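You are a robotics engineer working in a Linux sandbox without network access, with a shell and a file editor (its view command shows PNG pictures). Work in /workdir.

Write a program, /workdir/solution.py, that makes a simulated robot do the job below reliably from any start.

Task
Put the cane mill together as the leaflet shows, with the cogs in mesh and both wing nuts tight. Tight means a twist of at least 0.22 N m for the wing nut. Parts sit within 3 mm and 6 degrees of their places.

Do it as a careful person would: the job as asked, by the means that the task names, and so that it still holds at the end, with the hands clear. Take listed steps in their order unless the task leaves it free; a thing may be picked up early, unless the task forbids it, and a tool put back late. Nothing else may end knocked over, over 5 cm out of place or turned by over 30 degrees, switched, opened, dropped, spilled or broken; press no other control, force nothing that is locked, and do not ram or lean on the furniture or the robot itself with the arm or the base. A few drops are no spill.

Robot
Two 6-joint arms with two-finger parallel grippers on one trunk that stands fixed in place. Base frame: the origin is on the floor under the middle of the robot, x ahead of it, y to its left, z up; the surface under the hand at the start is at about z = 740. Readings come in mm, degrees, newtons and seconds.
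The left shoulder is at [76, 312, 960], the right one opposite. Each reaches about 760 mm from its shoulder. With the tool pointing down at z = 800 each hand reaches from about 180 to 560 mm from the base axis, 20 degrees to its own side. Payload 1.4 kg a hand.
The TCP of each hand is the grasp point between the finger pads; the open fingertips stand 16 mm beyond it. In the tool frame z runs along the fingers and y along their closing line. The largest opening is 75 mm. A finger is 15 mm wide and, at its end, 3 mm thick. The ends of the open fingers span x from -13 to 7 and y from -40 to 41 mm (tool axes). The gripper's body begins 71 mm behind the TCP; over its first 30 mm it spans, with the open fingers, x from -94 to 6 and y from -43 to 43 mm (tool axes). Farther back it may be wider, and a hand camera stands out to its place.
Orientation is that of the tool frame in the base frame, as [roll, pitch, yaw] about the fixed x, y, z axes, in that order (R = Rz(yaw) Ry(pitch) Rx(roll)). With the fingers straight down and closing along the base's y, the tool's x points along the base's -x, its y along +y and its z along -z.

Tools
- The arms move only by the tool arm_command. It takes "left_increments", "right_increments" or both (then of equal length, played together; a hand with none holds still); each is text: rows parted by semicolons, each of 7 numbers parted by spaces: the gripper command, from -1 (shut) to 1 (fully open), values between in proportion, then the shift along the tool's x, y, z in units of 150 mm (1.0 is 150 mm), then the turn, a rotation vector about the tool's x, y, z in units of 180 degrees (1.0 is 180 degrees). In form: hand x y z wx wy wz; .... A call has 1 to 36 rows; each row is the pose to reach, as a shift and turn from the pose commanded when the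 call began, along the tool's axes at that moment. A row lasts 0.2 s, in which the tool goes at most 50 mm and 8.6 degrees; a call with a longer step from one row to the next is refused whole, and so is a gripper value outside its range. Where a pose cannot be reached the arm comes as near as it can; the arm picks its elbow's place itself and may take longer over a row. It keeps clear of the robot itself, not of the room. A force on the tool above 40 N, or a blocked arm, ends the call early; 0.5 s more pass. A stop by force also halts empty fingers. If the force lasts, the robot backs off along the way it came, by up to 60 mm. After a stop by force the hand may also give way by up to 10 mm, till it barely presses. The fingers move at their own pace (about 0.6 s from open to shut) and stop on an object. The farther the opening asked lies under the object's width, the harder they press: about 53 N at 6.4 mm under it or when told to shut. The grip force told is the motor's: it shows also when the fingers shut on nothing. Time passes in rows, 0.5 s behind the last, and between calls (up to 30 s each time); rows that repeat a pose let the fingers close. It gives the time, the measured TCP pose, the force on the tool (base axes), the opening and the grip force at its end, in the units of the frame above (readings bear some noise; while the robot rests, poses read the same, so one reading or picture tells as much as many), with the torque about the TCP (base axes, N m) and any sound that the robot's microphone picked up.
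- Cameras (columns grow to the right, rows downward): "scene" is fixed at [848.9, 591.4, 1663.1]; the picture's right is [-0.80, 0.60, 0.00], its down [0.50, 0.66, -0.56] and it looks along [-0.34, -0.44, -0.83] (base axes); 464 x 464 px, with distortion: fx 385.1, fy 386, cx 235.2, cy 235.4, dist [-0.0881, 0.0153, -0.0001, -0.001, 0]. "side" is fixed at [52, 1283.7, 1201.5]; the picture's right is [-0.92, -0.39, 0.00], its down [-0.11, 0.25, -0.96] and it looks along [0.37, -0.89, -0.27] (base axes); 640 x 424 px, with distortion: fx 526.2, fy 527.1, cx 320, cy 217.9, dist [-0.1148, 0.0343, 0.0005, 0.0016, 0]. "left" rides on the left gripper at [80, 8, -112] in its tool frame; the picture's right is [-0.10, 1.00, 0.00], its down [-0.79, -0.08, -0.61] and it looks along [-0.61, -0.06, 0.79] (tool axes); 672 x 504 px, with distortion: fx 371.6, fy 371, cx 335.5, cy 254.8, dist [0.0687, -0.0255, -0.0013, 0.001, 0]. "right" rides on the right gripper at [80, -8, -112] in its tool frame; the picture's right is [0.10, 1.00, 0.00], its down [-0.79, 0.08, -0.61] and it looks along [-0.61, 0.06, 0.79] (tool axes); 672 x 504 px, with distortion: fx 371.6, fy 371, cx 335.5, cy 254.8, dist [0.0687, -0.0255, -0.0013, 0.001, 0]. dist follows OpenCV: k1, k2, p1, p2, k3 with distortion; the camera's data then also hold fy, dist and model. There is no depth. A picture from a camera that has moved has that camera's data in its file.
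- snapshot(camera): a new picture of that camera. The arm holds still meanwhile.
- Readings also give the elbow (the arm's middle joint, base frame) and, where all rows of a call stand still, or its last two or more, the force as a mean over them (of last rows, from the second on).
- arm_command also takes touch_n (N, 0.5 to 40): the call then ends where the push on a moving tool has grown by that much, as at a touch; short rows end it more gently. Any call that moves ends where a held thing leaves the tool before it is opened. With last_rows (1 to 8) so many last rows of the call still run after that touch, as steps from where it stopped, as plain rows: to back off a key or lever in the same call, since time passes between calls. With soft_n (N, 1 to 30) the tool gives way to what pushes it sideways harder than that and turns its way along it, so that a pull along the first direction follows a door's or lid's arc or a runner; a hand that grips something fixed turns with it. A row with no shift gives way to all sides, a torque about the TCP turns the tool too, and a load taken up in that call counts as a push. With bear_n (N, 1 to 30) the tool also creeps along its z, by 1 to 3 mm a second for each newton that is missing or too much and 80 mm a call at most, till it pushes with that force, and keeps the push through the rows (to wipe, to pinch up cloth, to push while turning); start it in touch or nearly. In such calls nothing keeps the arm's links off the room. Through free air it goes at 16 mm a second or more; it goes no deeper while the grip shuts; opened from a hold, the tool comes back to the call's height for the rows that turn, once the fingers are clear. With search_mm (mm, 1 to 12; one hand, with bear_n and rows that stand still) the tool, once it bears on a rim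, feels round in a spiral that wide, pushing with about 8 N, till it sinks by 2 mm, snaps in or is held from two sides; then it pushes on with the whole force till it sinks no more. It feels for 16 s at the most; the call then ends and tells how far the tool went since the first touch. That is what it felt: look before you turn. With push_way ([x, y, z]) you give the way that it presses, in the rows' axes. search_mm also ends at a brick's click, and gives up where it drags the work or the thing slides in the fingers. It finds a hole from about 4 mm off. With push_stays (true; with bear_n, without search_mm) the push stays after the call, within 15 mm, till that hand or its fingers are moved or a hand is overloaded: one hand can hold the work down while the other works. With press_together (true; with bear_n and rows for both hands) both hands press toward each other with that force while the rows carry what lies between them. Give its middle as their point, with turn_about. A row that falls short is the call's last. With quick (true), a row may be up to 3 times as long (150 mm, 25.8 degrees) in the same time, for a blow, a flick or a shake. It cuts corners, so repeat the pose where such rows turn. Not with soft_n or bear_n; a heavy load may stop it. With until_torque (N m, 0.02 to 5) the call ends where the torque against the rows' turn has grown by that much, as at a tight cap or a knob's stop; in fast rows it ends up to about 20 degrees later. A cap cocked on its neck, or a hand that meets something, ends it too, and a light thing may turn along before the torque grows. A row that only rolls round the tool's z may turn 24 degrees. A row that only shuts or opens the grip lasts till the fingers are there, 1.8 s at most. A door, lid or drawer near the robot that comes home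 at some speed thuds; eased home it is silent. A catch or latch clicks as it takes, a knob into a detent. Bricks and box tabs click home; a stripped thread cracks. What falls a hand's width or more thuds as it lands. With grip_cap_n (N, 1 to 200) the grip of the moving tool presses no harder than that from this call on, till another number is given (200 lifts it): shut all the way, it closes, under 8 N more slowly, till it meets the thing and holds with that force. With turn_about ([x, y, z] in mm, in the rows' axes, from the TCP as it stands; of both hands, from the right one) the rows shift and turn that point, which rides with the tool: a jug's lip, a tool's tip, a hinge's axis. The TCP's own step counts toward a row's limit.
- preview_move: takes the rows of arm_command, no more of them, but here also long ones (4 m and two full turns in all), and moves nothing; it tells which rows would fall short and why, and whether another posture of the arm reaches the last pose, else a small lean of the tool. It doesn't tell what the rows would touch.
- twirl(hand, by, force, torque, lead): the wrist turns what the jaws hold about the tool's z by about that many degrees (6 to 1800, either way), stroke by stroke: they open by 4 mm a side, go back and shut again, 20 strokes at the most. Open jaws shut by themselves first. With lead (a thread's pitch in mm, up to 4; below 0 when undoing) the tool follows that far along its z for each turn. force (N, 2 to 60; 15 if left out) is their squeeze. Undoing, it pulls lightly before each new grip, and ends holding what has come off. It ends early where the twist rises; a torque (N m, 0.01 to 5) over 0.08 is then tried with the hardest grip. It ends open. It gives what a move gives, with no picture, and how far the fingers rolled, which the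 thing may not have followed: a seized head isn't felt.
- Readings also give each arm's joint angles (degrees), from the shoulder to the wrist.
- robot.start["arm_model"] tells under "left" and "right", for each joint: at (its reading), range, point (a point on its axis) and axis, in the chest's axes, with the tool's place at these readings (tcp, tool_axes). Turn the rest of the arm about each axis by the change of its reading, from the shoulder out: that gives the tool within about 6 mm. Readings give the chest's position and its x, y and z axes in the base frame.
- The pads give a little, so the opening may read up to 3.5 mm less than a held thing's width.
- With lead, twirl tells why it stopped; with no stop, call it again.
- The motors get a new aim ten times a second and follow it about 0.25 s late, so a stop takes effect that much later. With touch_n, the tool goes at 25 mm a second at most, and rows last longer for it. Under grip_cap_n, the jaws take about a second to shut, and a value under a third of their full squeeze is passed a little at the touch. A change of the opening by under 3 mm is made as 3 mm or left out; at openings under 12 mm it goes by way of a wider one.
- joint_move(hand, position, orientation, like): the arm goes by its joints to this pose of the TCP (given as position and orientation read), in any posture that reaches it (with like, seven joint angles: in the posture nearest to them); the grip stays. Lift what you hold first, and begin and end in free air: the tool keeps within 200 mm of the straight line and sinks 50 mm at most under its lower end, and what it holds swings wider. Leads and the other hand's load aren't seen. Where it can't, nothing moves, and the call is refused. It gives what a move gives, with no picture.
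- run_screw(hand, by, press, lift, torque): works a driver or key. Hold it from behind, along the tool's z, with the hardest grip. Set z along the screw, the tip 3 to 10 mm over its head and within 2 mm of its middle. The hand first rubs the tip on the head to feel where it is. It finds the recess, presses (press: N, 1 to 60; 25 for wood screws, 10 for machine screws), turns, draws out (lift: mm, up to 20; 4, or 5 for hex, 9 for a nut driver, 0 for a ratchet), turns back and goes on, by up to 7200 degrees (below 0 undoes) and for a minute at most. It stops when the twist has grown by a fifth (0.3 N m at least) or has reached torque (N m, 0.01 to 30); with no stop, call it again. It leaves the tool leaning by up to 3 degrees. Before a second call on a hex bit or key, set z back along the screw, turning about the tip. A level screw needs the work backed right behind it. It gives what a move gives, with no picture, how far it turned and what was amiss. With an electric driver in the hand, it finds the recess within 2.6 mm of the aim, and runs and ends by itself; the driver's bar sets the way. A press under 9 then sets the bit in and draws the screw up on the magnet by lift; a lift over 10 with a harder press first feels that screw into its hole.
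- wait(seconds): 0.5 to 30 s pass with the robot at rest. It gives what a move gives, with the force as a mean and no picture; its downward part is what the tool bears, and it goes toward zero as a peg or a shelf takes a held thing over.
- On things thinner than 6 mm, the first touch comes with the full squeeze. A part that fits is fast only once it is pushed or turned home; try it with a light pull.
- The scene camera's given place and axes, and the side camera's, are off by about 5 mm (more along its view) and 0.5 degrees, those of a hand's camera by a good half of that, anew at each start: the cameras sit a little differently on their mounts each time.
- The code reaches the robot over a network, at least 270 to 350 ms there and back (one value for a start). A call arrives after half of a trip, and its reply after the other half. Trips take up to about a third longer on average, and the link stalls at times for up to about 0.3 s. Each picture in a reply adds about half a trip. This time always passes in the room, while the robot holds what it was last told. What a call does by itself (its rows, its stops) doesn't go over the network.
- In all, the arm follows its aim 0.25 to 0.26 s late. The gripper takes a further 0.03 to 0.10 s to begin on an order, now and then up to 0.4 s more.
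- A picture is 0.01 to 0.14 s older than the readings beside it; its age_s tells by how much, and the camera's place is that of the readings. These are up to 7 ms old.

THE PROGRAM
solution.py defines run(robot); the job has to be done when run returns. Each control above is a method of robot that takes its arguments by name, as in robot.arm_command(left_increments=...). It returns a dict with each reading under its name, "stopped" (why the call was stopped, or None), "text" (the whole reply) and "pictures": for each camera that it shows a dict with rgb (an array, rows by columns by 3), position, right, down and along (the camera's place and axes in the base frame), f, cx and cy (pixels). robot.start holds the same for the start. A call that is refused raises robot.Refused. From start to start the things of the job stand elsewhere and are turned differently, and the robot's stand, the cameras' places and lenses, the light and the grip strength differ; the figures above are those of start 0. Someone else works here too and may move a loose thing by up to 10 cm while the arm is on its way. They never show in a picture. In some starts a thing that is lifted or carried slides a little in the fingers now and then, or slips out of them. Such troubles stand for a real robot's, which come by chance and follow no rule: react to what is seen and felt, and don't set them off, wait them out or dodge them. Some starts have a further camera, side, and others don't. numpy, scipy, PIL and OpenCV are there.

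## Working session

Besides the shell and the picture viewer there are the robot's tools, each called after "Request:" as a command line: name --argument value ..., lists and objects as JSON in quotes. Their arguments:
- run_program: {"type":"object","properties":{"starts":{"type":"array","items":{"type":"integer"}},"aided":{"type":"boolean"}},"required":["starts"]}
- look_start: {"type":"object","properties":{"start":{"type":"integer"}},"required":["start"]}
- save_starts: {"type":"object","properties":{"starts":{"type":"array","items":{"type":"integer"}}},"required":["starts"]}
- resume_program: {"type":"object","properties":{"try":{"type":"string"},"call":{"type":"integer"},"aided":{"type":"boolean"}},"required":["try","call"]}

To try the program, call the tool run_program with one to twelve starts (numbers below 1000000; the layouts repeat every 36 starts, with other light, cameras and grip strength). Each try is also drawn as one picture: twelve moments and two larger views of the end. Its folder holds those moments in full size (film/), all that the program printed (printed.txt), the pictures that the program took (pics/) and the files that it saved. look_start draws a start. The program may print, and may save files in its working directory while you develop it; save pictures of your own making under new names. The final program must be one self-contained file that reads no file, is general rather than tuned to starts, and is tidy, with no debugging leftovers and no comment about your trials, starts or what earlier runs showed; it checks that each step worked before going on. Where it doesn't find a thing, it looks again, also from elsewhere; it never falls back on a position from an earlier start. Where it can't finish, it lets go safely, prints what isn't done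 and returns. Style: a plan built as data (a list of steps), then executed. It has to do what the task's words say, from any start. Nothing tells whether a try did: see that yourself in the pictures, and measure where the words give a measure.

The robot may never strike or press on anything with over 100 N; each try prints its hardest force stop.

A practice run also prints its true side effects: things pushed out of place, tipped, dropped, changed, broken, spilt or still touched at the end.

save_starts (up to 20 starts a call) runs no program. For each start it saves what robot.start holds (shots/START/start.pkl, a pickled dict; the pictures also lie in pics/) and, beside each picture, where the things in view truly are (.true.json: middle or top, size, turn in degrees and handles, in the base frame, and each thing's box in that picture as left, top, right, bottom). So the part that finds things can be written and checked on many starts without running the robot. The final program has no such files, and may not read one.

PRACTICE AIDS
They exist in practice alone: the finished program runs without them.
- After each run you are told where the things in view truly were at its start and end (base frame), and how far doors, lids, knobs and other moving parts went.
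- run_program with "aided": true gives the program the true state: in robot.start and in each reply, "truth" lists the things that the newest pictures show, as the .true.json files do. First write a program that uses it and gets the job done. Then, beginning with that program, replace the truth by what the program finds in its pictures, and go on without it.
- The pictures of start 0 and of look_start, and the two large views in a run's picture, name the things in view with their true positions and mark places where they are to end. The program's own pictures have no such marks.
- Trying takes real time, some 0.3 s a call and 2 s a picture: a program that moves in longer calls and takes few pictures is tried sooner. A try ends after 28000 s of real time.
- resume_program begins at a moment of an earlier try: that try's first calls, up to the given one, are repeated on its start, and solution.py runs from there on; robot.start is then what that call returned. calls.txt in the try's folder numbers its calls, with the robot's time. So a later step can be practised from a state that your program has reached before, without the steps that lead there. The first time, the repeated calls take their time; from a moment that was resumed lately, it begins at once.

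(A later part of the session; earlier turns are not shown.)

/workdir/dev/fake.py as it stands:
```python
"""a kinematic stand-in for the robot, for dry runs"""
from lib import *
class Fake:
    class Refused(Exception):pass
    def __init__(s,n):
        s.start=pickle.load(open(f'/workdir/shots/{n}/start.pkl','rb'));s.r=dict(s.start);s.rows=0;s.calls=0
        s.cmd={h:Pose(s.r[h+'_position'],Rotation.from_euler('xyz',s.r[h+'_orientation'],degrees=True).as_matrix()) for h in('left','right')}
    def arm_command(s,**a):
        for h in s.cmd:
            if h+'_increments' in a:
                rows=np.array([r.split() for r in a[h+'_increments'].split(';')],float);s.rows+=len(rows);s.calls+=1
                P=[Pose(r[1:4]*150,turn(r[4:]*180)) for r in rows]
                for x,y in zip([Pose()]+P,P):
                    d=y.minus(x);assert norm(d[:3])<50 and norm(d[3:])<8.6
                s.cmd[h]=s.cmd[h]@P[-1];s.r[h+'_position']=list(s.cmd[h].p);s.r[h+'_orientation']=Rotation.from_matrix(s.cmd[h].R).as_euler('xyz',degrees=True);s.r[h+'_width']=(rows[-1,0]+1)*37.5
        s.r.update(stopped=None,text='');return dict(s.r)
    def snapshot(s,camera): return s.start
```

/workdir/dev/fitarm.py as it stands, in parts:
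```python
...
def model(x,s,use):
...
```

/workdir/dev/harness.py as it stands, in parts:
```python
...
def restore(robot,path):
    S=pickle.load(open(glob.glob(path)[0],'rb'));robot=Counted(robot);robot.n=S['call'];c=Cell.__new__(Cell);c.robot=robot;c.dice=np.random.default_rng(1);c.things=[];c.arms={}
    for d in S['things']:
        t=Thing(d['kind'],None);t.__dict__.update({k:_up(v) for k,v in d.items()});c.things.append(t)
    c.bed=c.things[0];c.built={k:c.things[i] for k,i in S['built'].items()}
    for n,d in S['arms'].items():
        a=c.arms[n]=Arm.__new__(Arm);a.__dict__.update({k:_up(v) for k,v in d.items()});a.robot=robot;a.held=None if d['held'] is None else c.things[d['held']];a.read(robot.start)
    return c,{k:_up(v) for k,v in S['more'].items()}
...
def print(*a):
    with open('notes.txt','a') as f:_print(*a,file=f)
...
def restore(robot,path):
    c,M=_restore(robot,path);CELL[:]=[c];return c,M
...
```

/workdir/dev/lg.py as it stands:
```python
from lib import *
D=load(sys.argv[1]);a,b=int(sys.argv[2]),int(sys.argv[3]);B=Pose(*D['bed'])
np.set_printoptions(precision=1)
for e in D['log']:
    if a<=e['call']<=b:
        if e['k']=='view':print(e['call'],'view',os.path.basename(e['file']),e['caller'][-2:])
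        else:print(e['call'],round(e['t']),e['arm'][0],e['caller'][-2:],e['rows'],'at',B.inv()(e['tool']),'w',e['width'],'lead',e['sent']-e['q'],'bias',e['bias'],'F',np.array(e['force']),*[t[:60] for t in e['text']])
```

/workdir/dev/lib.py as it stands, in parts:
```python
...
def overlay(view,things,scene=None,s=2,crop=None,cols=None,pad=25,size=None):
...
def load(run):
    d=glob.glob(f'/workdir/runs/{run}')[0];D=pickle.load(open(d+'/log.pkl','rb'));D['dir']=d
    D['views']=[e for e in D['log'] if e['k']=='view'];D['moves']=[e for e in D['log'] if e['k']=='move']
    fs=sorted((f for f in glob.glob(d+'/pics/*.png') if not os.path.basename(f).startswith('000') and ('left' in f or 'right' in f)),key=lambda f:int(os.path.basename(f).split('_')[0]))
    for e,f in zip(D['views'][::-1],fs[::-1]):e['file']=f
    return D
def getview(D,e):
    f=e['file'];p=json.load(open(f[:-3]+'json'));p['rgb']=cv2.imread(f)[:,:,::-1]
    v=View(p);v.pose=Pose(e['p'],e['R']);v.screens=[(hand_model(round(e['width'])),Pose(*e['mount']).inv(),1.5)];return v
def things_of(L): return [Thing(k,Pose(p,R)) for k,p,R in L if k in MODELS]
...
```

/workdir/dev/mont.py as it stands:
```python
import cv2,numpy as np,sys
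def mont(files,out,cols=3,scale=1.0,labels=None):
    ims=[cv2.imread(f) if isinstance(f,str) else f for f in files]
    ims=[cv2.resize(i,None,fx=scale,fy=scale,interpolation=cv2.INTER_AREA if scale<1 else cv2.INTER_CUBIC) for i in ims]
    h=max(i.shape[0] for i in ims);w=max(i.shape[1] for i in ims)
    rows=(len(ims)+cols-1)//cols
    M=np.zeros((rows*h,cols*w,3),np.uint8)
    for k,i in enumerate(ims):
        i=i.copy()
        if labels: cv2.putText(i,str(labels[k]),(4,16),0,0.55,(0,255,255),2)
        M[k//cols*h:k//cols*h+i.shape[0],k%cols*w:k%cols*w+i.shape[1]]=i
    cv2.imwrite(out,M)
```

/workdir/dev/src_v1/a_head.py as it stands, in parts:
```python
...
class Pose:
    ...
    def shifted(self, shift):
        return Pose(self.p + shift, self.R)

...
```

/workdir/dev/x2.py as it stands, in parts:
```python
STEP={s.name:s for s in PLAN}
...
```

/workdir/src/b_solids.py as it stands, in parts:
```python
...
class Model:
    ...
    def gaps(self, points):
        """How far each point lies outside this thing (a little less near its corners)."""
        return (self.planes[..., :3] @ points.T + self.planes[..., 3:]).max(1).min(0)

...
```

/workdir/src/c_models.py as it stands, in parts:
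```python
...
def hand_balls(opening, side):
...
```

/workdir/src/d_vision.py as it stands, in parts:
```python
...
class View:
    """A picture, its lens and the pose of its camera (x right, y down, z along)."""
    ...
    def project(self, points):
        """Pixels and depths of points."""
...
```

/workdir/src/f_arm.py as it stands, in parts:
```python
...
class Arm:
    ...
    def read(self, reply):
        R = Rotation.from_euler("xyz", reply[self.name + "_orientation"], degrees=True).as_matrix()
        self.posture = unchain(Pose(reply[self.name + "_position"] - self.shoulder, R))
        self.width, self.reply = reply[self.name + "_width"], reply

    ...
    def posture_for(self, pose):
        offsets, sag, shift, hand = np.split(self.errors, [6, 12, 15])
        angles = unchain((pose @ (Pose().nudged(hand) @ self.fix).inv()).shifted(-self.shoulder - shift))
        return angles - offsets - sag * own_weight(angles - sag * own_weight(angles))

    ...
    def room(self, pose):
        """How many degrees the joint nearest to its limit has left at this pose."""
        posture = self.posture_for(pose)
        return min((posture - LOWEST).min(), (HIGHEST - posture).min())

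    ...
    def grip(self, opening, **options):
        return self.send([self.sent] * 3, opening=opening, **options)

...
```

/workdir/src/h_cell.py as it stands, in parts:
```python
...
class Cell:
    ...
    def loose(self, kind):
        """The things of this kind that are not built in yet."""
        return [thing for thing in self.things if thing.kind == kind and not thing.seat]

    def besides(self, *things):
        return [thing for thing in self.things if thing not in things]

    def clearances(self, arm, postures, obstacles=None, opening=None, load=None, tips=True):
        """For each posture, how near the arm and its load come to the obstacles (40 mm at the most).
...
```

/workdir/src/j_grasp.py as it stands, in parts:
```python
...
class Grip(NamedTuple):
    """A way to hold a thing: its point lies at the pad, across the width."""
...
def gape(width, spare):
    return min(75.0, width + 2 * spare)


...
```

```bash
cd /workdir/dev; python lg.py 023_start33 150 182 | cut -c1-250; python - <<'E'
from lib import *
D=load('023_start33')
ims=[]
for c in (132,133,150,151,168,169,181,182):
    e=[e for e in D['views'] if e['call']==c][0];v=getview(D,e);T=[t for t in things_of(e['things']) if t.kind=='wing nut']
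    ims.append(overlay(v,T,crop='auto',size=345,pad=44))
cv2.imwrite('m0.png',np.vstack([np.hstack(ims[0::2]),np.hstack(ims[1::2])]))
E
```

```text
150 view 186_right.png ['look', 'picture']
151 view 187_left.png ['look', 'picture']
152 450 r ['f', 'grip'] 3 at [115.8  -1.  119.4] w 16.4 lead [-0.3  1.1 -0.5  0.3 -0.7 -0.4] bias [ 0.  -0.2  0.2 -0.3  0.  -0. ] F [-3.1 -0.9 -0.1]
153 454 r ['f', 'follow'] 14 at [110.9  -4.1 118.9] w 16.2 lead [ 0.4  1.4 -1.1  0.9  1.2  1.1] bias [ 0.  -0.2  0.2 -0.3  0.  -0. ] F [-3.8 -1.9 -0.4]
154 456 r ['f', 'slacken'] 3 at [111.4  -3.8 119.4] w 61.7 lead [ 0.1 -0.2  0.2 -0.4  0.  -0.3] bias [ 0.  -0.2  0.2 -0.3  0.  -0. ] F [-1.1 -0.5 -0.5]
155 461 r ['f', 'follow'] 14 at [115.8  -0.3 119.7] w 61.7 lead [-0.3  1.4 -1.   0.9 -1.1 -0.9] bias [ 0.  -0.2  0.2 -0.3  0.  -0. ] F [-4.2 -1.1 -0.4]
156 464 r ['f', 'grip'] 3 at [115.4  -1.  119.6] w 43.5 lead [-0.2  1.1 -0.6  0.4 -0.5 -0.4] bias [ 0.  -0.2  0.2 -0.3  0.  -0. ] F [-4.  -1.2 -0.2]
157 468 r ['f', 'follow'] 14 at [110.8  -3.5 119.6] w 43.5 lead [ 0.2  1.3 -1.   0.9  0.7  1.1] bias [ 0.  -0.2  0.2 -0.3  0.  -0. ] F [-3.4 -2.4 -0.4]
158 470 r ['f', 'slacken'] 3 at [111.7  -3.7 119.9] w 62.4 lead [ 0.1 -0.1  0.  -0.4 -0.1 -0.5] bias [ 0.  -0.2  0.2 -0.3  0.  -0. ] F [-2.  -1.1 -0.6]
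159 475 r ['f', 'follow'] 14 at [116.1  -1.4 119.2] w 62.4 lead [-0.3  1.4 -1.1  0.7 -1.  -0.6] bias [ 0.  -0.2  0.2 -0.3  0.  -0. ] F [-4.4 -1.  -0.9]
160 479 r ['f', 'grip'] 3 at [115.8  -1.2 119.2] w 16.4 lead [-0.2  1.3 -1.   0.6 -0.7 -0.4] bias [ 0.  -0.2  0.2 -0.3  0.  -0. ] F [-2.8 -0.8 -0.3]
161 484 r ['f', 'follow'] 14 at [110.9  -3.6 119. ] w 15.3 lead [ 0.3  1.3 -1.   0.9  1.   1.2] bias [ 0.  -0.2  0.2 -0.3  0.  -0. ] F [-2.1 -1.8  0. ]
162 486 r ['f', 'slacken'] 3 at [111.2  -3.5 119.4] w 61.9 lead [ 0.1 -0.2  0.1 -0.3  0.1 -0.2] bias [ 0.  -0.2  0.2 -0.3  0.  -0. ] F [-1.6 -1.3 -0.7]
163 491 r ['f', 'follow'] 14 at [115.3  -0.2 119.3] w 61.9 lead [-0.3  1.4 -1.1  1.1 -1.  -0.9] bias [ 0.  -0.2  0.2 -0.3  0.  -0. ] F [-3.7 -1.5 -0.8]
164 494 r ['f', 'grip'] 3 at [115.1  -0.7 119.8] w 41.9 lead [-0.3  1.1 -0.5  0.4 -0.8 -0.7] bias [ 0.  -0.2  0.2 -0.3  0.  -0. ] F [-1.9 -0.3  0.3]
165 498 r ['f', 'follow'] 14 at [111.   -3.7 119.6] w 41.3 lead [ 0.3  1.6 -1.5  1.2  0.9  1.1] bias [ 0.  -0.2  0.2 -0.3  0.  -0. ] F [-3.3 -1.5 -0.7]
166 500 r ['f', 'slacken'] 3 at [112.1  -3.2 120.1] w 62.2 lead [ 0.2 -0.2  0.2 -0.4 -0.  -0.4] bias [ 0.  -0.2  0.2 -0.3  0.  -0. ] F [-1.4 -0.6 -0.4]
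167 505 r ['f', 'follow'] 14 at [115.9  -0.4 119.7] w 62.2 lead [-0.3  1.3 -0.8  0.7 -1.  -0.7] bias [ 0.  -0.2  0.2 -0.3  0.  -0. ] F [-4.2 -1.1 -0.7]
168 view 207_right.png ['look', 'picture']
169 view 208_left.png ['look', 'picture']
170 511 r ['f', 'grip'] 3 at [115.6  -1.2 120.3] w 15.3 lead [-0.2  1.2 -0.5  0.3 -0.7 -0.3] bias [ 0.  -0.2  0.2 -0.3  0.  -0. ] F [-2.3 -0.5  0.1]
171 516 r ['f', 'follow'] 14 at [110.6  -3.5 120.2] w 15.3 lead [ 0.3  1.4 -1.   0.9  1.   1.2] bias [ 0.  -0.2  0.2 -0.3  0.  -0. ] F [-3.  -1.2 -0.1]
172 517 r ['f', 'slacken'] 3 at [111.4  -3.2 120.6] w 62.0 lead [ 0.1 -0.2  0.2 -0.3  0.  -0.3] bias [ 0.  -0.2  0.2 -0.3  0.  -0. ] F [-2.4 -1.3 -0.6]
173 522 r ['f', 'follow'] 14 at [115.5  -0.8 119.6] w 62.0 lead [-0.3  1.5 -1.2  1.  -1.  -0.9] bias [ 0.  -0.2  0.2 -0.3  0.  -0. ] F [-4.  -1.4 -0.7]
174 525 r ['f', 'grip'] 3 at [114.6  -0.7 119.6] w 41.9 lead [-0.3  0.9 -0.1  0.2 -0.6 -0.5] bias [ 0.  -0.2  0.2 -0.3  0.  -0. ] F [-3.5 -1.1 -0.4]
175 530 r ['f', 'follow'] 14 at [111.4  -2.5 120.8] w 15.3 lead [0. 0. 0. 0. 0. 0.] bias [ 0.  -0.2  0.2 -0.3  0.  -0. ] F [0.7 1.8 0.9] stopped in row 16 (right hand): the held thing left the tool
176 532 r ['f', 'press'] 5 at [112.8  -1.9 120.5] w 15.3 lead [-0.   0.  -0.1  0.1  0.6  1.2] bias [ 0.  -0.2  0.2 -0.3  0.  -0. ] F [-1.4 -1.5 -0.4]
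177 534 r ['f', 'press'] 5 at [112.6  -1.8 120.7] w 15.3 lead [-0.2  0.  -0.  -0.1  0.6  1.1] bias [ 0.  -0.2  0.2 -0.3  0.  -0. ] F [0.  0.9 0.5]
178 536 r ['f', 'press'] 5 at [113.2  -1.5 120.6] w 15.3 lead [-0.2 -0.  -0.  -0.2  0.6  0.9] bias [ 0.  -0.2  0.2 -0.3  0.  -0. ] F [-1.3  1.2  0.9]
179 538 r ['f', 'press'] 5 at [114.1  -1.1 120.9] w 15.3 lead [-0.3  0.1 -0.1 -0.2  1.   1.1] bias [ 0.  -0.2  0.2 -0.3  0.  -0. ] F [0.1 0.8 1.3]
180 540 r ['f', 'slacken'] 3 at [114.   -1.  120.7] w 62.2 lead [-0.  -0.4  0.4 -0.4 -0.1 -0.3] bias [ 0.  -0.2  0.2 -0.3  0.  -0. ] F [1.4 0.8 0.1]
181 view 221_right.png ['look', 'picture']
182 view 222_left.png ['look', 'picture']
```

View /workdir/dev/m0.png

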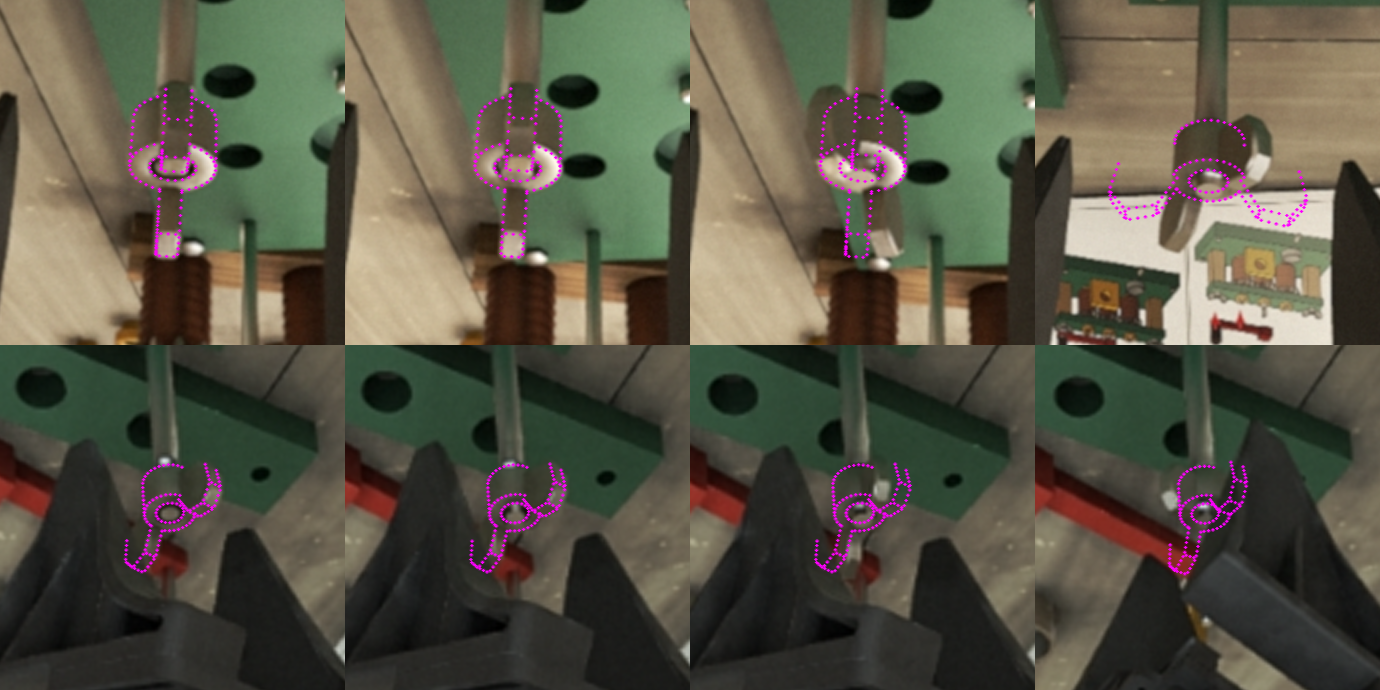

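```bash
cd /workdir/dev; cat > t7.py <<'E'
from fake import *
exec(open('/workdir/dev/harness.py').read());exec(open('/workdir/dev/x2.py').read());print=_print
c,M=restore(Fake(30),'../runs/021_start30/cp_left_post.pkl');L,R=c.arms.values()
b=c.loose('beam')[0];print([(t.kind,t.pose.p.round(),round(t.pose.yaw)) for t in c.things if t.pose.p[1]<0])
def table(t,arm,grip,hd,place,pitches,rise):
    o=[]
    for p in pitches:
        tool=grip.tool(hd,p);W=place@tool;room=min(arm.room(W.shifted(UP*h)) for h in(0,rise))
        g=[(c.clearances(arm,[arm.posture_for(W)],[x],gape(grip.width,8),tips=False)[0],x.kind) for x in c.besides(t)]
        balls=hand_balls(54,arm.side);own=(t.model.gaps(tool(balls[:, :3])) - balls[:, 3] - 6 * (balls[:, 2] < -60)).min()
        o.append('p%d r%.0f own %.0f %.0f %s'%(p,room,own,*min(g)))
    print(grip.point,hd,' | '.join(o))
for x in(-40,0,40,55,70,85):table(b,R,Grip((x,0,11),44,TIP),180,b.pose,(20,35,40,45,50),50)
for x in(-40,0,40,55,70,85):table(b,R,Grip((x,0,11),44,TIP),180,c.bed.pose@STEP['beam'].place,(20,35,40,45,50),74)
E
python t7.py; python - <<'E'
import json
for s in range(36):
    T=json.load(open(f'/workdir/shots/{s}/pics/000_scene.true.json'))['things']
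    print(s,[(t['name'][-5:],t['centre'][:2],t['yaw']) for t in T if t['name'] in('green top beam','red crank')])
E
```

```text
[('post', array([517., -66., 773.]), -89), ('beam', array([ 556., -148.,  740.]), 173), ('guide', array([ 714., -245.,  736.]), -80), ('crank', array([ 506., -267.,  738.]), 2), ('grip', array([ 679., -368.,  739.]), 0), ('strainer', array([ 497., -367.,  738.]), 0), ('wing nut', array([ 437., -296.,  740.]), -52), ('wing nut', array([ 394., -238.,  740.]), -91)]
(-40, 0, 11) 180 p20 r15 own 5 9 bed | p35 r47 own 5 8 bed | p40 r55 own 5 6 bed | p45 r61 own -4 3 bed | p50 r63 own -17 2 bed
(0, 0, 11) 180 p20 r36 own 5 6 bed | p35 r60 own 5 4 bed | p40 r66 own 5 1 bed | p45 r62 own -4 0 bed | p50 r57 own -5 -0 bed
(40, 0, 11) 180 p20 r48 own 5 2 bed | p35 r62 own 5 1 bed | p40 r57 own 5 1 bed | p45 r52 own 5 -1 bed | p50 r48 own 5 -4 bed
(55, 0, 11) 180 p20 r50 own 5 1 bed | p35 r58 own 5 -1 bed | p40 r53 own 5 -1 bed | p45 r48 own 5 -1 bed | p50 r44 own 5 -4 bed
(70, 0, 11) 180 p20 r52 own 5 -0 bed | p35 r55 own 5 -3 bed | p40 r50 own 5 -3 bed | p45 r45 own 5 -3 bed | p50 r41 own 5 -4 bed
(85, 0, 11) 180 p20 r54 own 5 -2 bed | p35 r51 own 5 -4 bed | p40 r46 own 5 -5 bed | p45 r42 own 5 -5 bed | p50 r38 own 5 -5 bed
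(-40, 0, 11) 180 p20 r-19 own 5 33 bed | p35 r-19 own 5 9 bed | p40 r-19 own 5 0 bed | p45 r-19 own -4 -12 bed | p50 r-17 own -17 -17 bed
(0, 0, 11) 180 p20 r-19 own 5 38 bed | p35 r-19 own 5 14 bed | p40 r-19 own 5 11 bed | p45 r-12 own -4 14 bed | p50 r8 own -5 7 post
(40, 0, 11) 180 p20 r-19 own 5 31 post | p35 r-19 own 5 33 post | p40 r-9 own 5 31 post | p45 r7 own 5 29 post | p50 r17 own 5 26 bed
(55, 0, 11) 180 p20 r-19 own 5 24 post | p35 r-19 own 5 24 post | p40 r-1 own 5 23 post | p45 r10 own 5 22 post | p50 r19 own 5 20 post
(70, 0, 11) 180 p20 r-19 own 5 15 post | p35 r-19 own 5 17 post | p40 r4 own 5 17 post | p45 r13 own 5 17 post | p50 r21 own 5 17 post
(85, 0, 11) 180 p20 r-19 own 5 14 post | p35 r-5 own 5 14 post | p40 r7 own 5 15 post | p45 r15 own 5 15 post | p50 r22 own 5 14 post
0 [(' beam', [410.0, -150.0], -3.0), ('crank', [611.0, -252.0], 12.0)]
1 [(' beam', [506.0, -166.0], 1.0), ('crank', [447.0, -221.0], 0.0)]
2 [(' beam', [506.0, -161.0], 6.0), ('crank', [576.0, -241.0], 14.0)]
3 [(' beam', [460.0, -188.0], 0.0), ('crank', [586.0, -261.0], -6.0)]
4 [(' beam', [531.0, -147.0], 3.0), ('crank', [550.0, -217.0], 1.0)]
5 [(' beam', [553.0, -179.0], 1.0), ('crank', [626.0, -251.0], 7.0)]
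6 [(' beam', [515.0, -173.0], 7.0), ('crank', [526.0, -260.0], -2.0)]
7 [(' beam', [504.0, -149.0], -4.0), ('crank', [521.0, -231.0], 16.0)]
8 [(' beam', [422.0, -160.0], -9.0), ('crank', [523.0, -262.0], -5.0)]
9 [(' beam', [461.0, -179.0], -1.0), ('crank', [473.0, -250.0], 8.0)]
10 [(' beam', [490.0, -158.0], -7.0), ('crank', [553.0, -261.0], 4.0)]
11 [(' beam', [490.0, -162.0], 1.0), ('crank', [411.0, -244.0], -8.0)]
12 [(' beam', [545.0, -167.0], 1.0), ('crank', [462.0, -255.0], -9.0)]
13 [(' beam', [533.0, -151.0], -5.0), ('crank', [469.0, -262.0], 6.0)]
14 [(' beam', [466.0, -156.0], -4.0), ('crank', [635.0, -242.0], 3.0)]
15 [(' beam', [466.0, -164.0], -10.0), ('crank', [532.0, -251.0], -2.0)]
16 [(' beam', [527.0, -146.0], 7.0), ('crank', [502.0, -251.0], 15.0)]
17 [(' beam', [546.0, -153.0], 5.0), ('crank', [446.0, -224.0], 1.0)]
18 [(' beam', [454.0, -161.0], 9.0), ('crank', [467.0, -241.0], 4.0)]
19 [(' beam', [514.0, -161.0], 11.0), ('crank', [542.0, -253.0], -2.0)]
20 [(' beam', [561.0, -152.0], 12.0), ('crank', [591.0, -259.0], 9.0)]
21 [(' beam', [469.0, -158.0], 0.0), ('crank', [583.0, -241.0], -16.0)]
22 [(' beam', [498.0, -169.0], 2.0), ('crank', [586.0, -230.0], 2.0)]
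23 [(' beam', [437.0, -145.0], -7.0), ('crank', [450.0, -248.0], 3.0)]
24 [(' beam', [540.0, -159.0], 10.0), ('crank', [584.0, -258.0], 13.0)]
25 [(' beam', [529.0, -171.0], -7.0), ('crank', [521.0, -256.0], 1.0)]
26 [(' beam', [566.0, -166.0], -7.0), ('crank', [494.0, -262.0], 1.0)]
27 [(' beam', [549.0, -152.0], 4.0), ('crank', [588.0, -253.0], 15.0)]
28 [(' beam', [571.0, -185.0], 1.0), ('crank', [501.0, -243.0], -3.0)]
29 [(' beam', [580.0, -150.0], 4.0), ('crank', [585.0, -250.0], 16.0)]
30 [(' beam', [557.0, -154.0], -7.0), ('crank', [565.0, -266.0], 1.0)]
31 [(' beam', [526.0, -163.0], 9.0), ('crank', [449.0, -238.0], 1.0)]
32 [(' beam', [552.0, -153.0], 13.0), ('crank', [558.0, -261.0], -7.0)]
33 [(' beam', [513.0, -162.0], -3.0), ('crank', [558.0, -237.0], -15.0)]
34 [(' beam', [543.0, -173.0], 5.0), ('crank', [561.0, -267.0], 0.0)]
35 [(' beam', [536.0, -154.0], 2.0), ('crank', [532.0, -244.0], -7.0)]
```

```bash
cd /workdir/dev; python - <<'E'
from lib import *
D=load('021_start4')
last=0
for e in D['moves'][-45:]:
    print(e['call'],e['caller'][-3:],e['rows'],round(e['t']-last,1),e['width']);last=e['t']
E
cat t3.py; ls ../runs/021_start4/pics | head -30 | tr '\n' ' '
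```

```text
56 ['put', 'feel_in', 'aim'] 9 154.0 42.5
57 ['put', 'feel_in', 'aim'] 9 2.7 42.5
58 ['put', 'feel_in', 'sink'] 11 3.1 42.5
59 ['put', 'feel_in', 'press'] 5 2.0 42.5
60 ['put', 'let_go', 'slacken'] 3 1.5 62.6
61 ['let_go', 'slide', 'follow'] 6 2.3 62.6
64 ['go', 'travel', 'follow'] 18 9.6 56.1
66 ['take', 'slide', 'follow'] 6 2.8 44.0
68 ['take', 'slide', 'follow'] 5 2.6 44.0
69 ['take', 'close_on', 'aim'] 9 2.7 44.0
70 ['take', 'close_on', 'sink'] 5 1.9 44.0
71 ['do', 'take', 'grip'] 3 1.7 26.4
72 ['take', 'slide', 'follow'] 8 2.6 26.4
73 ['withdraw', 'slide', 'follow'] 4 1.8 62.6
74 ['withdraw', 'slide', 'follow'] 4 1.8 62.6
75 ['go', 'travel', 'follow'] 27 6.6 62.6
76 ['go', 'travel', 'follow'] 27 7.0 26.0
77 ['go', 'travel', 'follow'] 21 5.8 74.7
80 ['put', 'slide', 'follow'] 8 4.3 26.0
81 ['put', 'slide', 'follow'] 3 1.6 26.0
84 ['put', 'feel_in', 'aim'] 9 4.4 26.0
85 ['put', 'feel_in', 'aim'] 9 2.7 26.0
86 ['put', 'feel_in', 'sink'] 7 2.3 26.0
87 ['put', 'feel_in', 'press'] 5 2.0 26.0
88 ['put', 'let_go', 'slacken'] 3 1.5 46.2
89 ['let_go', 'slide', 'follow'] 6 2.1 46.2
92 ['withdraw', 'slide', 'follow'] 4 6.3 46.2
93 ['go', 'travel', 'follow'] 27 7.0 56.1
95 ['take', 'slide', 'follow'] 6 2.8 44.0
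97 ['take', 'slide', 'follow'] 5 2.6 44.0
98 ['take', 'close_on', 'aim'] 9 2.6 44.0
99 ['take', 'close_on', 'sink'] 5 2.2 44.0
100 ['take', 'close_on', 'sink'] 2 1.3 44.0
101 ['take', 'close_on', 'sink'] 2 1.4 44.0
102 ['do', 'take', 'grip'] 3 1.7 26.7
103 ['take', 'slide', 'follow'] 8 2.5 26.7
104 ['go', 'travel', 'follow'] 19 4.9 74.7
105 ['go', 'travel', 'follow'] 33 8.7 26.7
106 ['go', 'travel', 'follow'] 18 5.1 74.7
109 ['put', 'slide', 'follow'] 5 3.6 26.7
112 ['put', 'feel_in', 'aim'] 9 4.4 26.7
113 ['put', 'feel_in', 'sink'] 6 2.1 26.7
114 ['put', 'feel_in', 'press'] 5 2.0 26.7
115 ['put', 'let_go', 'slacken'] 3 1.6 46.5
116 ['let_go', 'slide', 'follow'] 6 2.1 46.5
from fake import *
import time
exec(open('x2.py').read())
for s in map(int,sys.argv[1:]):
    c=Cell(Fake(s));c.bed=Thing('bed',upright(520,40,774,-90));c.things=[c.bed]+truth(s)+[Thing('wing nut',upright(330,-200-60*k,740,s*37+50*k)) for k in (0,1)];o=[];t0=time.time()
    for step in PLAN:
        h=choose(c,step);k=step.kind;t=h.thing if h else c.loose(k)[0]
        if h:
            z=(t.pose@h.tool).R;y=(h.goal@h.tool).R;hd=lambda R:np.degrees(np.arctan2(-R[0,1],R[1,1]))
            o.append('%s%s p%.0f %.0f>%.0f c%.0f'%(k[:3],GRIPS[k].index(h.grip),np.degrees(np.arcsin(-z[2,0])),hd(z),hd(y),h.cost))
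        else:o.append(k[:3]+' NONE')
        t.seat=t.pose=h.goal if h else c.bed.pose@step.place
    print(s,round(time.time()-t0),' | '.join(o))
000_left.json 000_left.png 000_right.json 000_right.png 000_scene.json 000_scene.png 000_side.json 000_side.png 005_left.json 005_left.png 007_left.json 007_left.png 010_left.json 010_left.png 013_left.json 013_left.png 015_left.json 015_left.png 018_left.json 018_left.png 020_left.json 020_left.png 023_left.json 023_left.png 027_right.json 027_right.png 029_right.json 029_right.png 033_right.json 033_right.png 
```

```bash
cd /workdir/dev; python - <<'E'
from lib import *
ims=[]
for s in (3,30):
    S=pickle.load(open(f'/workdir/shots/{s}/start.pkl','rb'));v=View(S['pictures']['scene'])
    im=cv2.resize(v.rgb[:,:,::-1],None,fx=1.5,fy=1.5)
    for x in range(200,1001,50):
        for y in range(-700,701,100):
            u=v.project(np.array([[x,y,740.]]))[0][0]*1.5;cv2.circle(im,(int(u[0]),int(u[1])),2,(0,255,255) if x%200==0 else (255,0,255),-1)
    ims.append(im)
cv2.imwrite('m0.png',np.hstack(ims))
E
```

```text
(no output)
```

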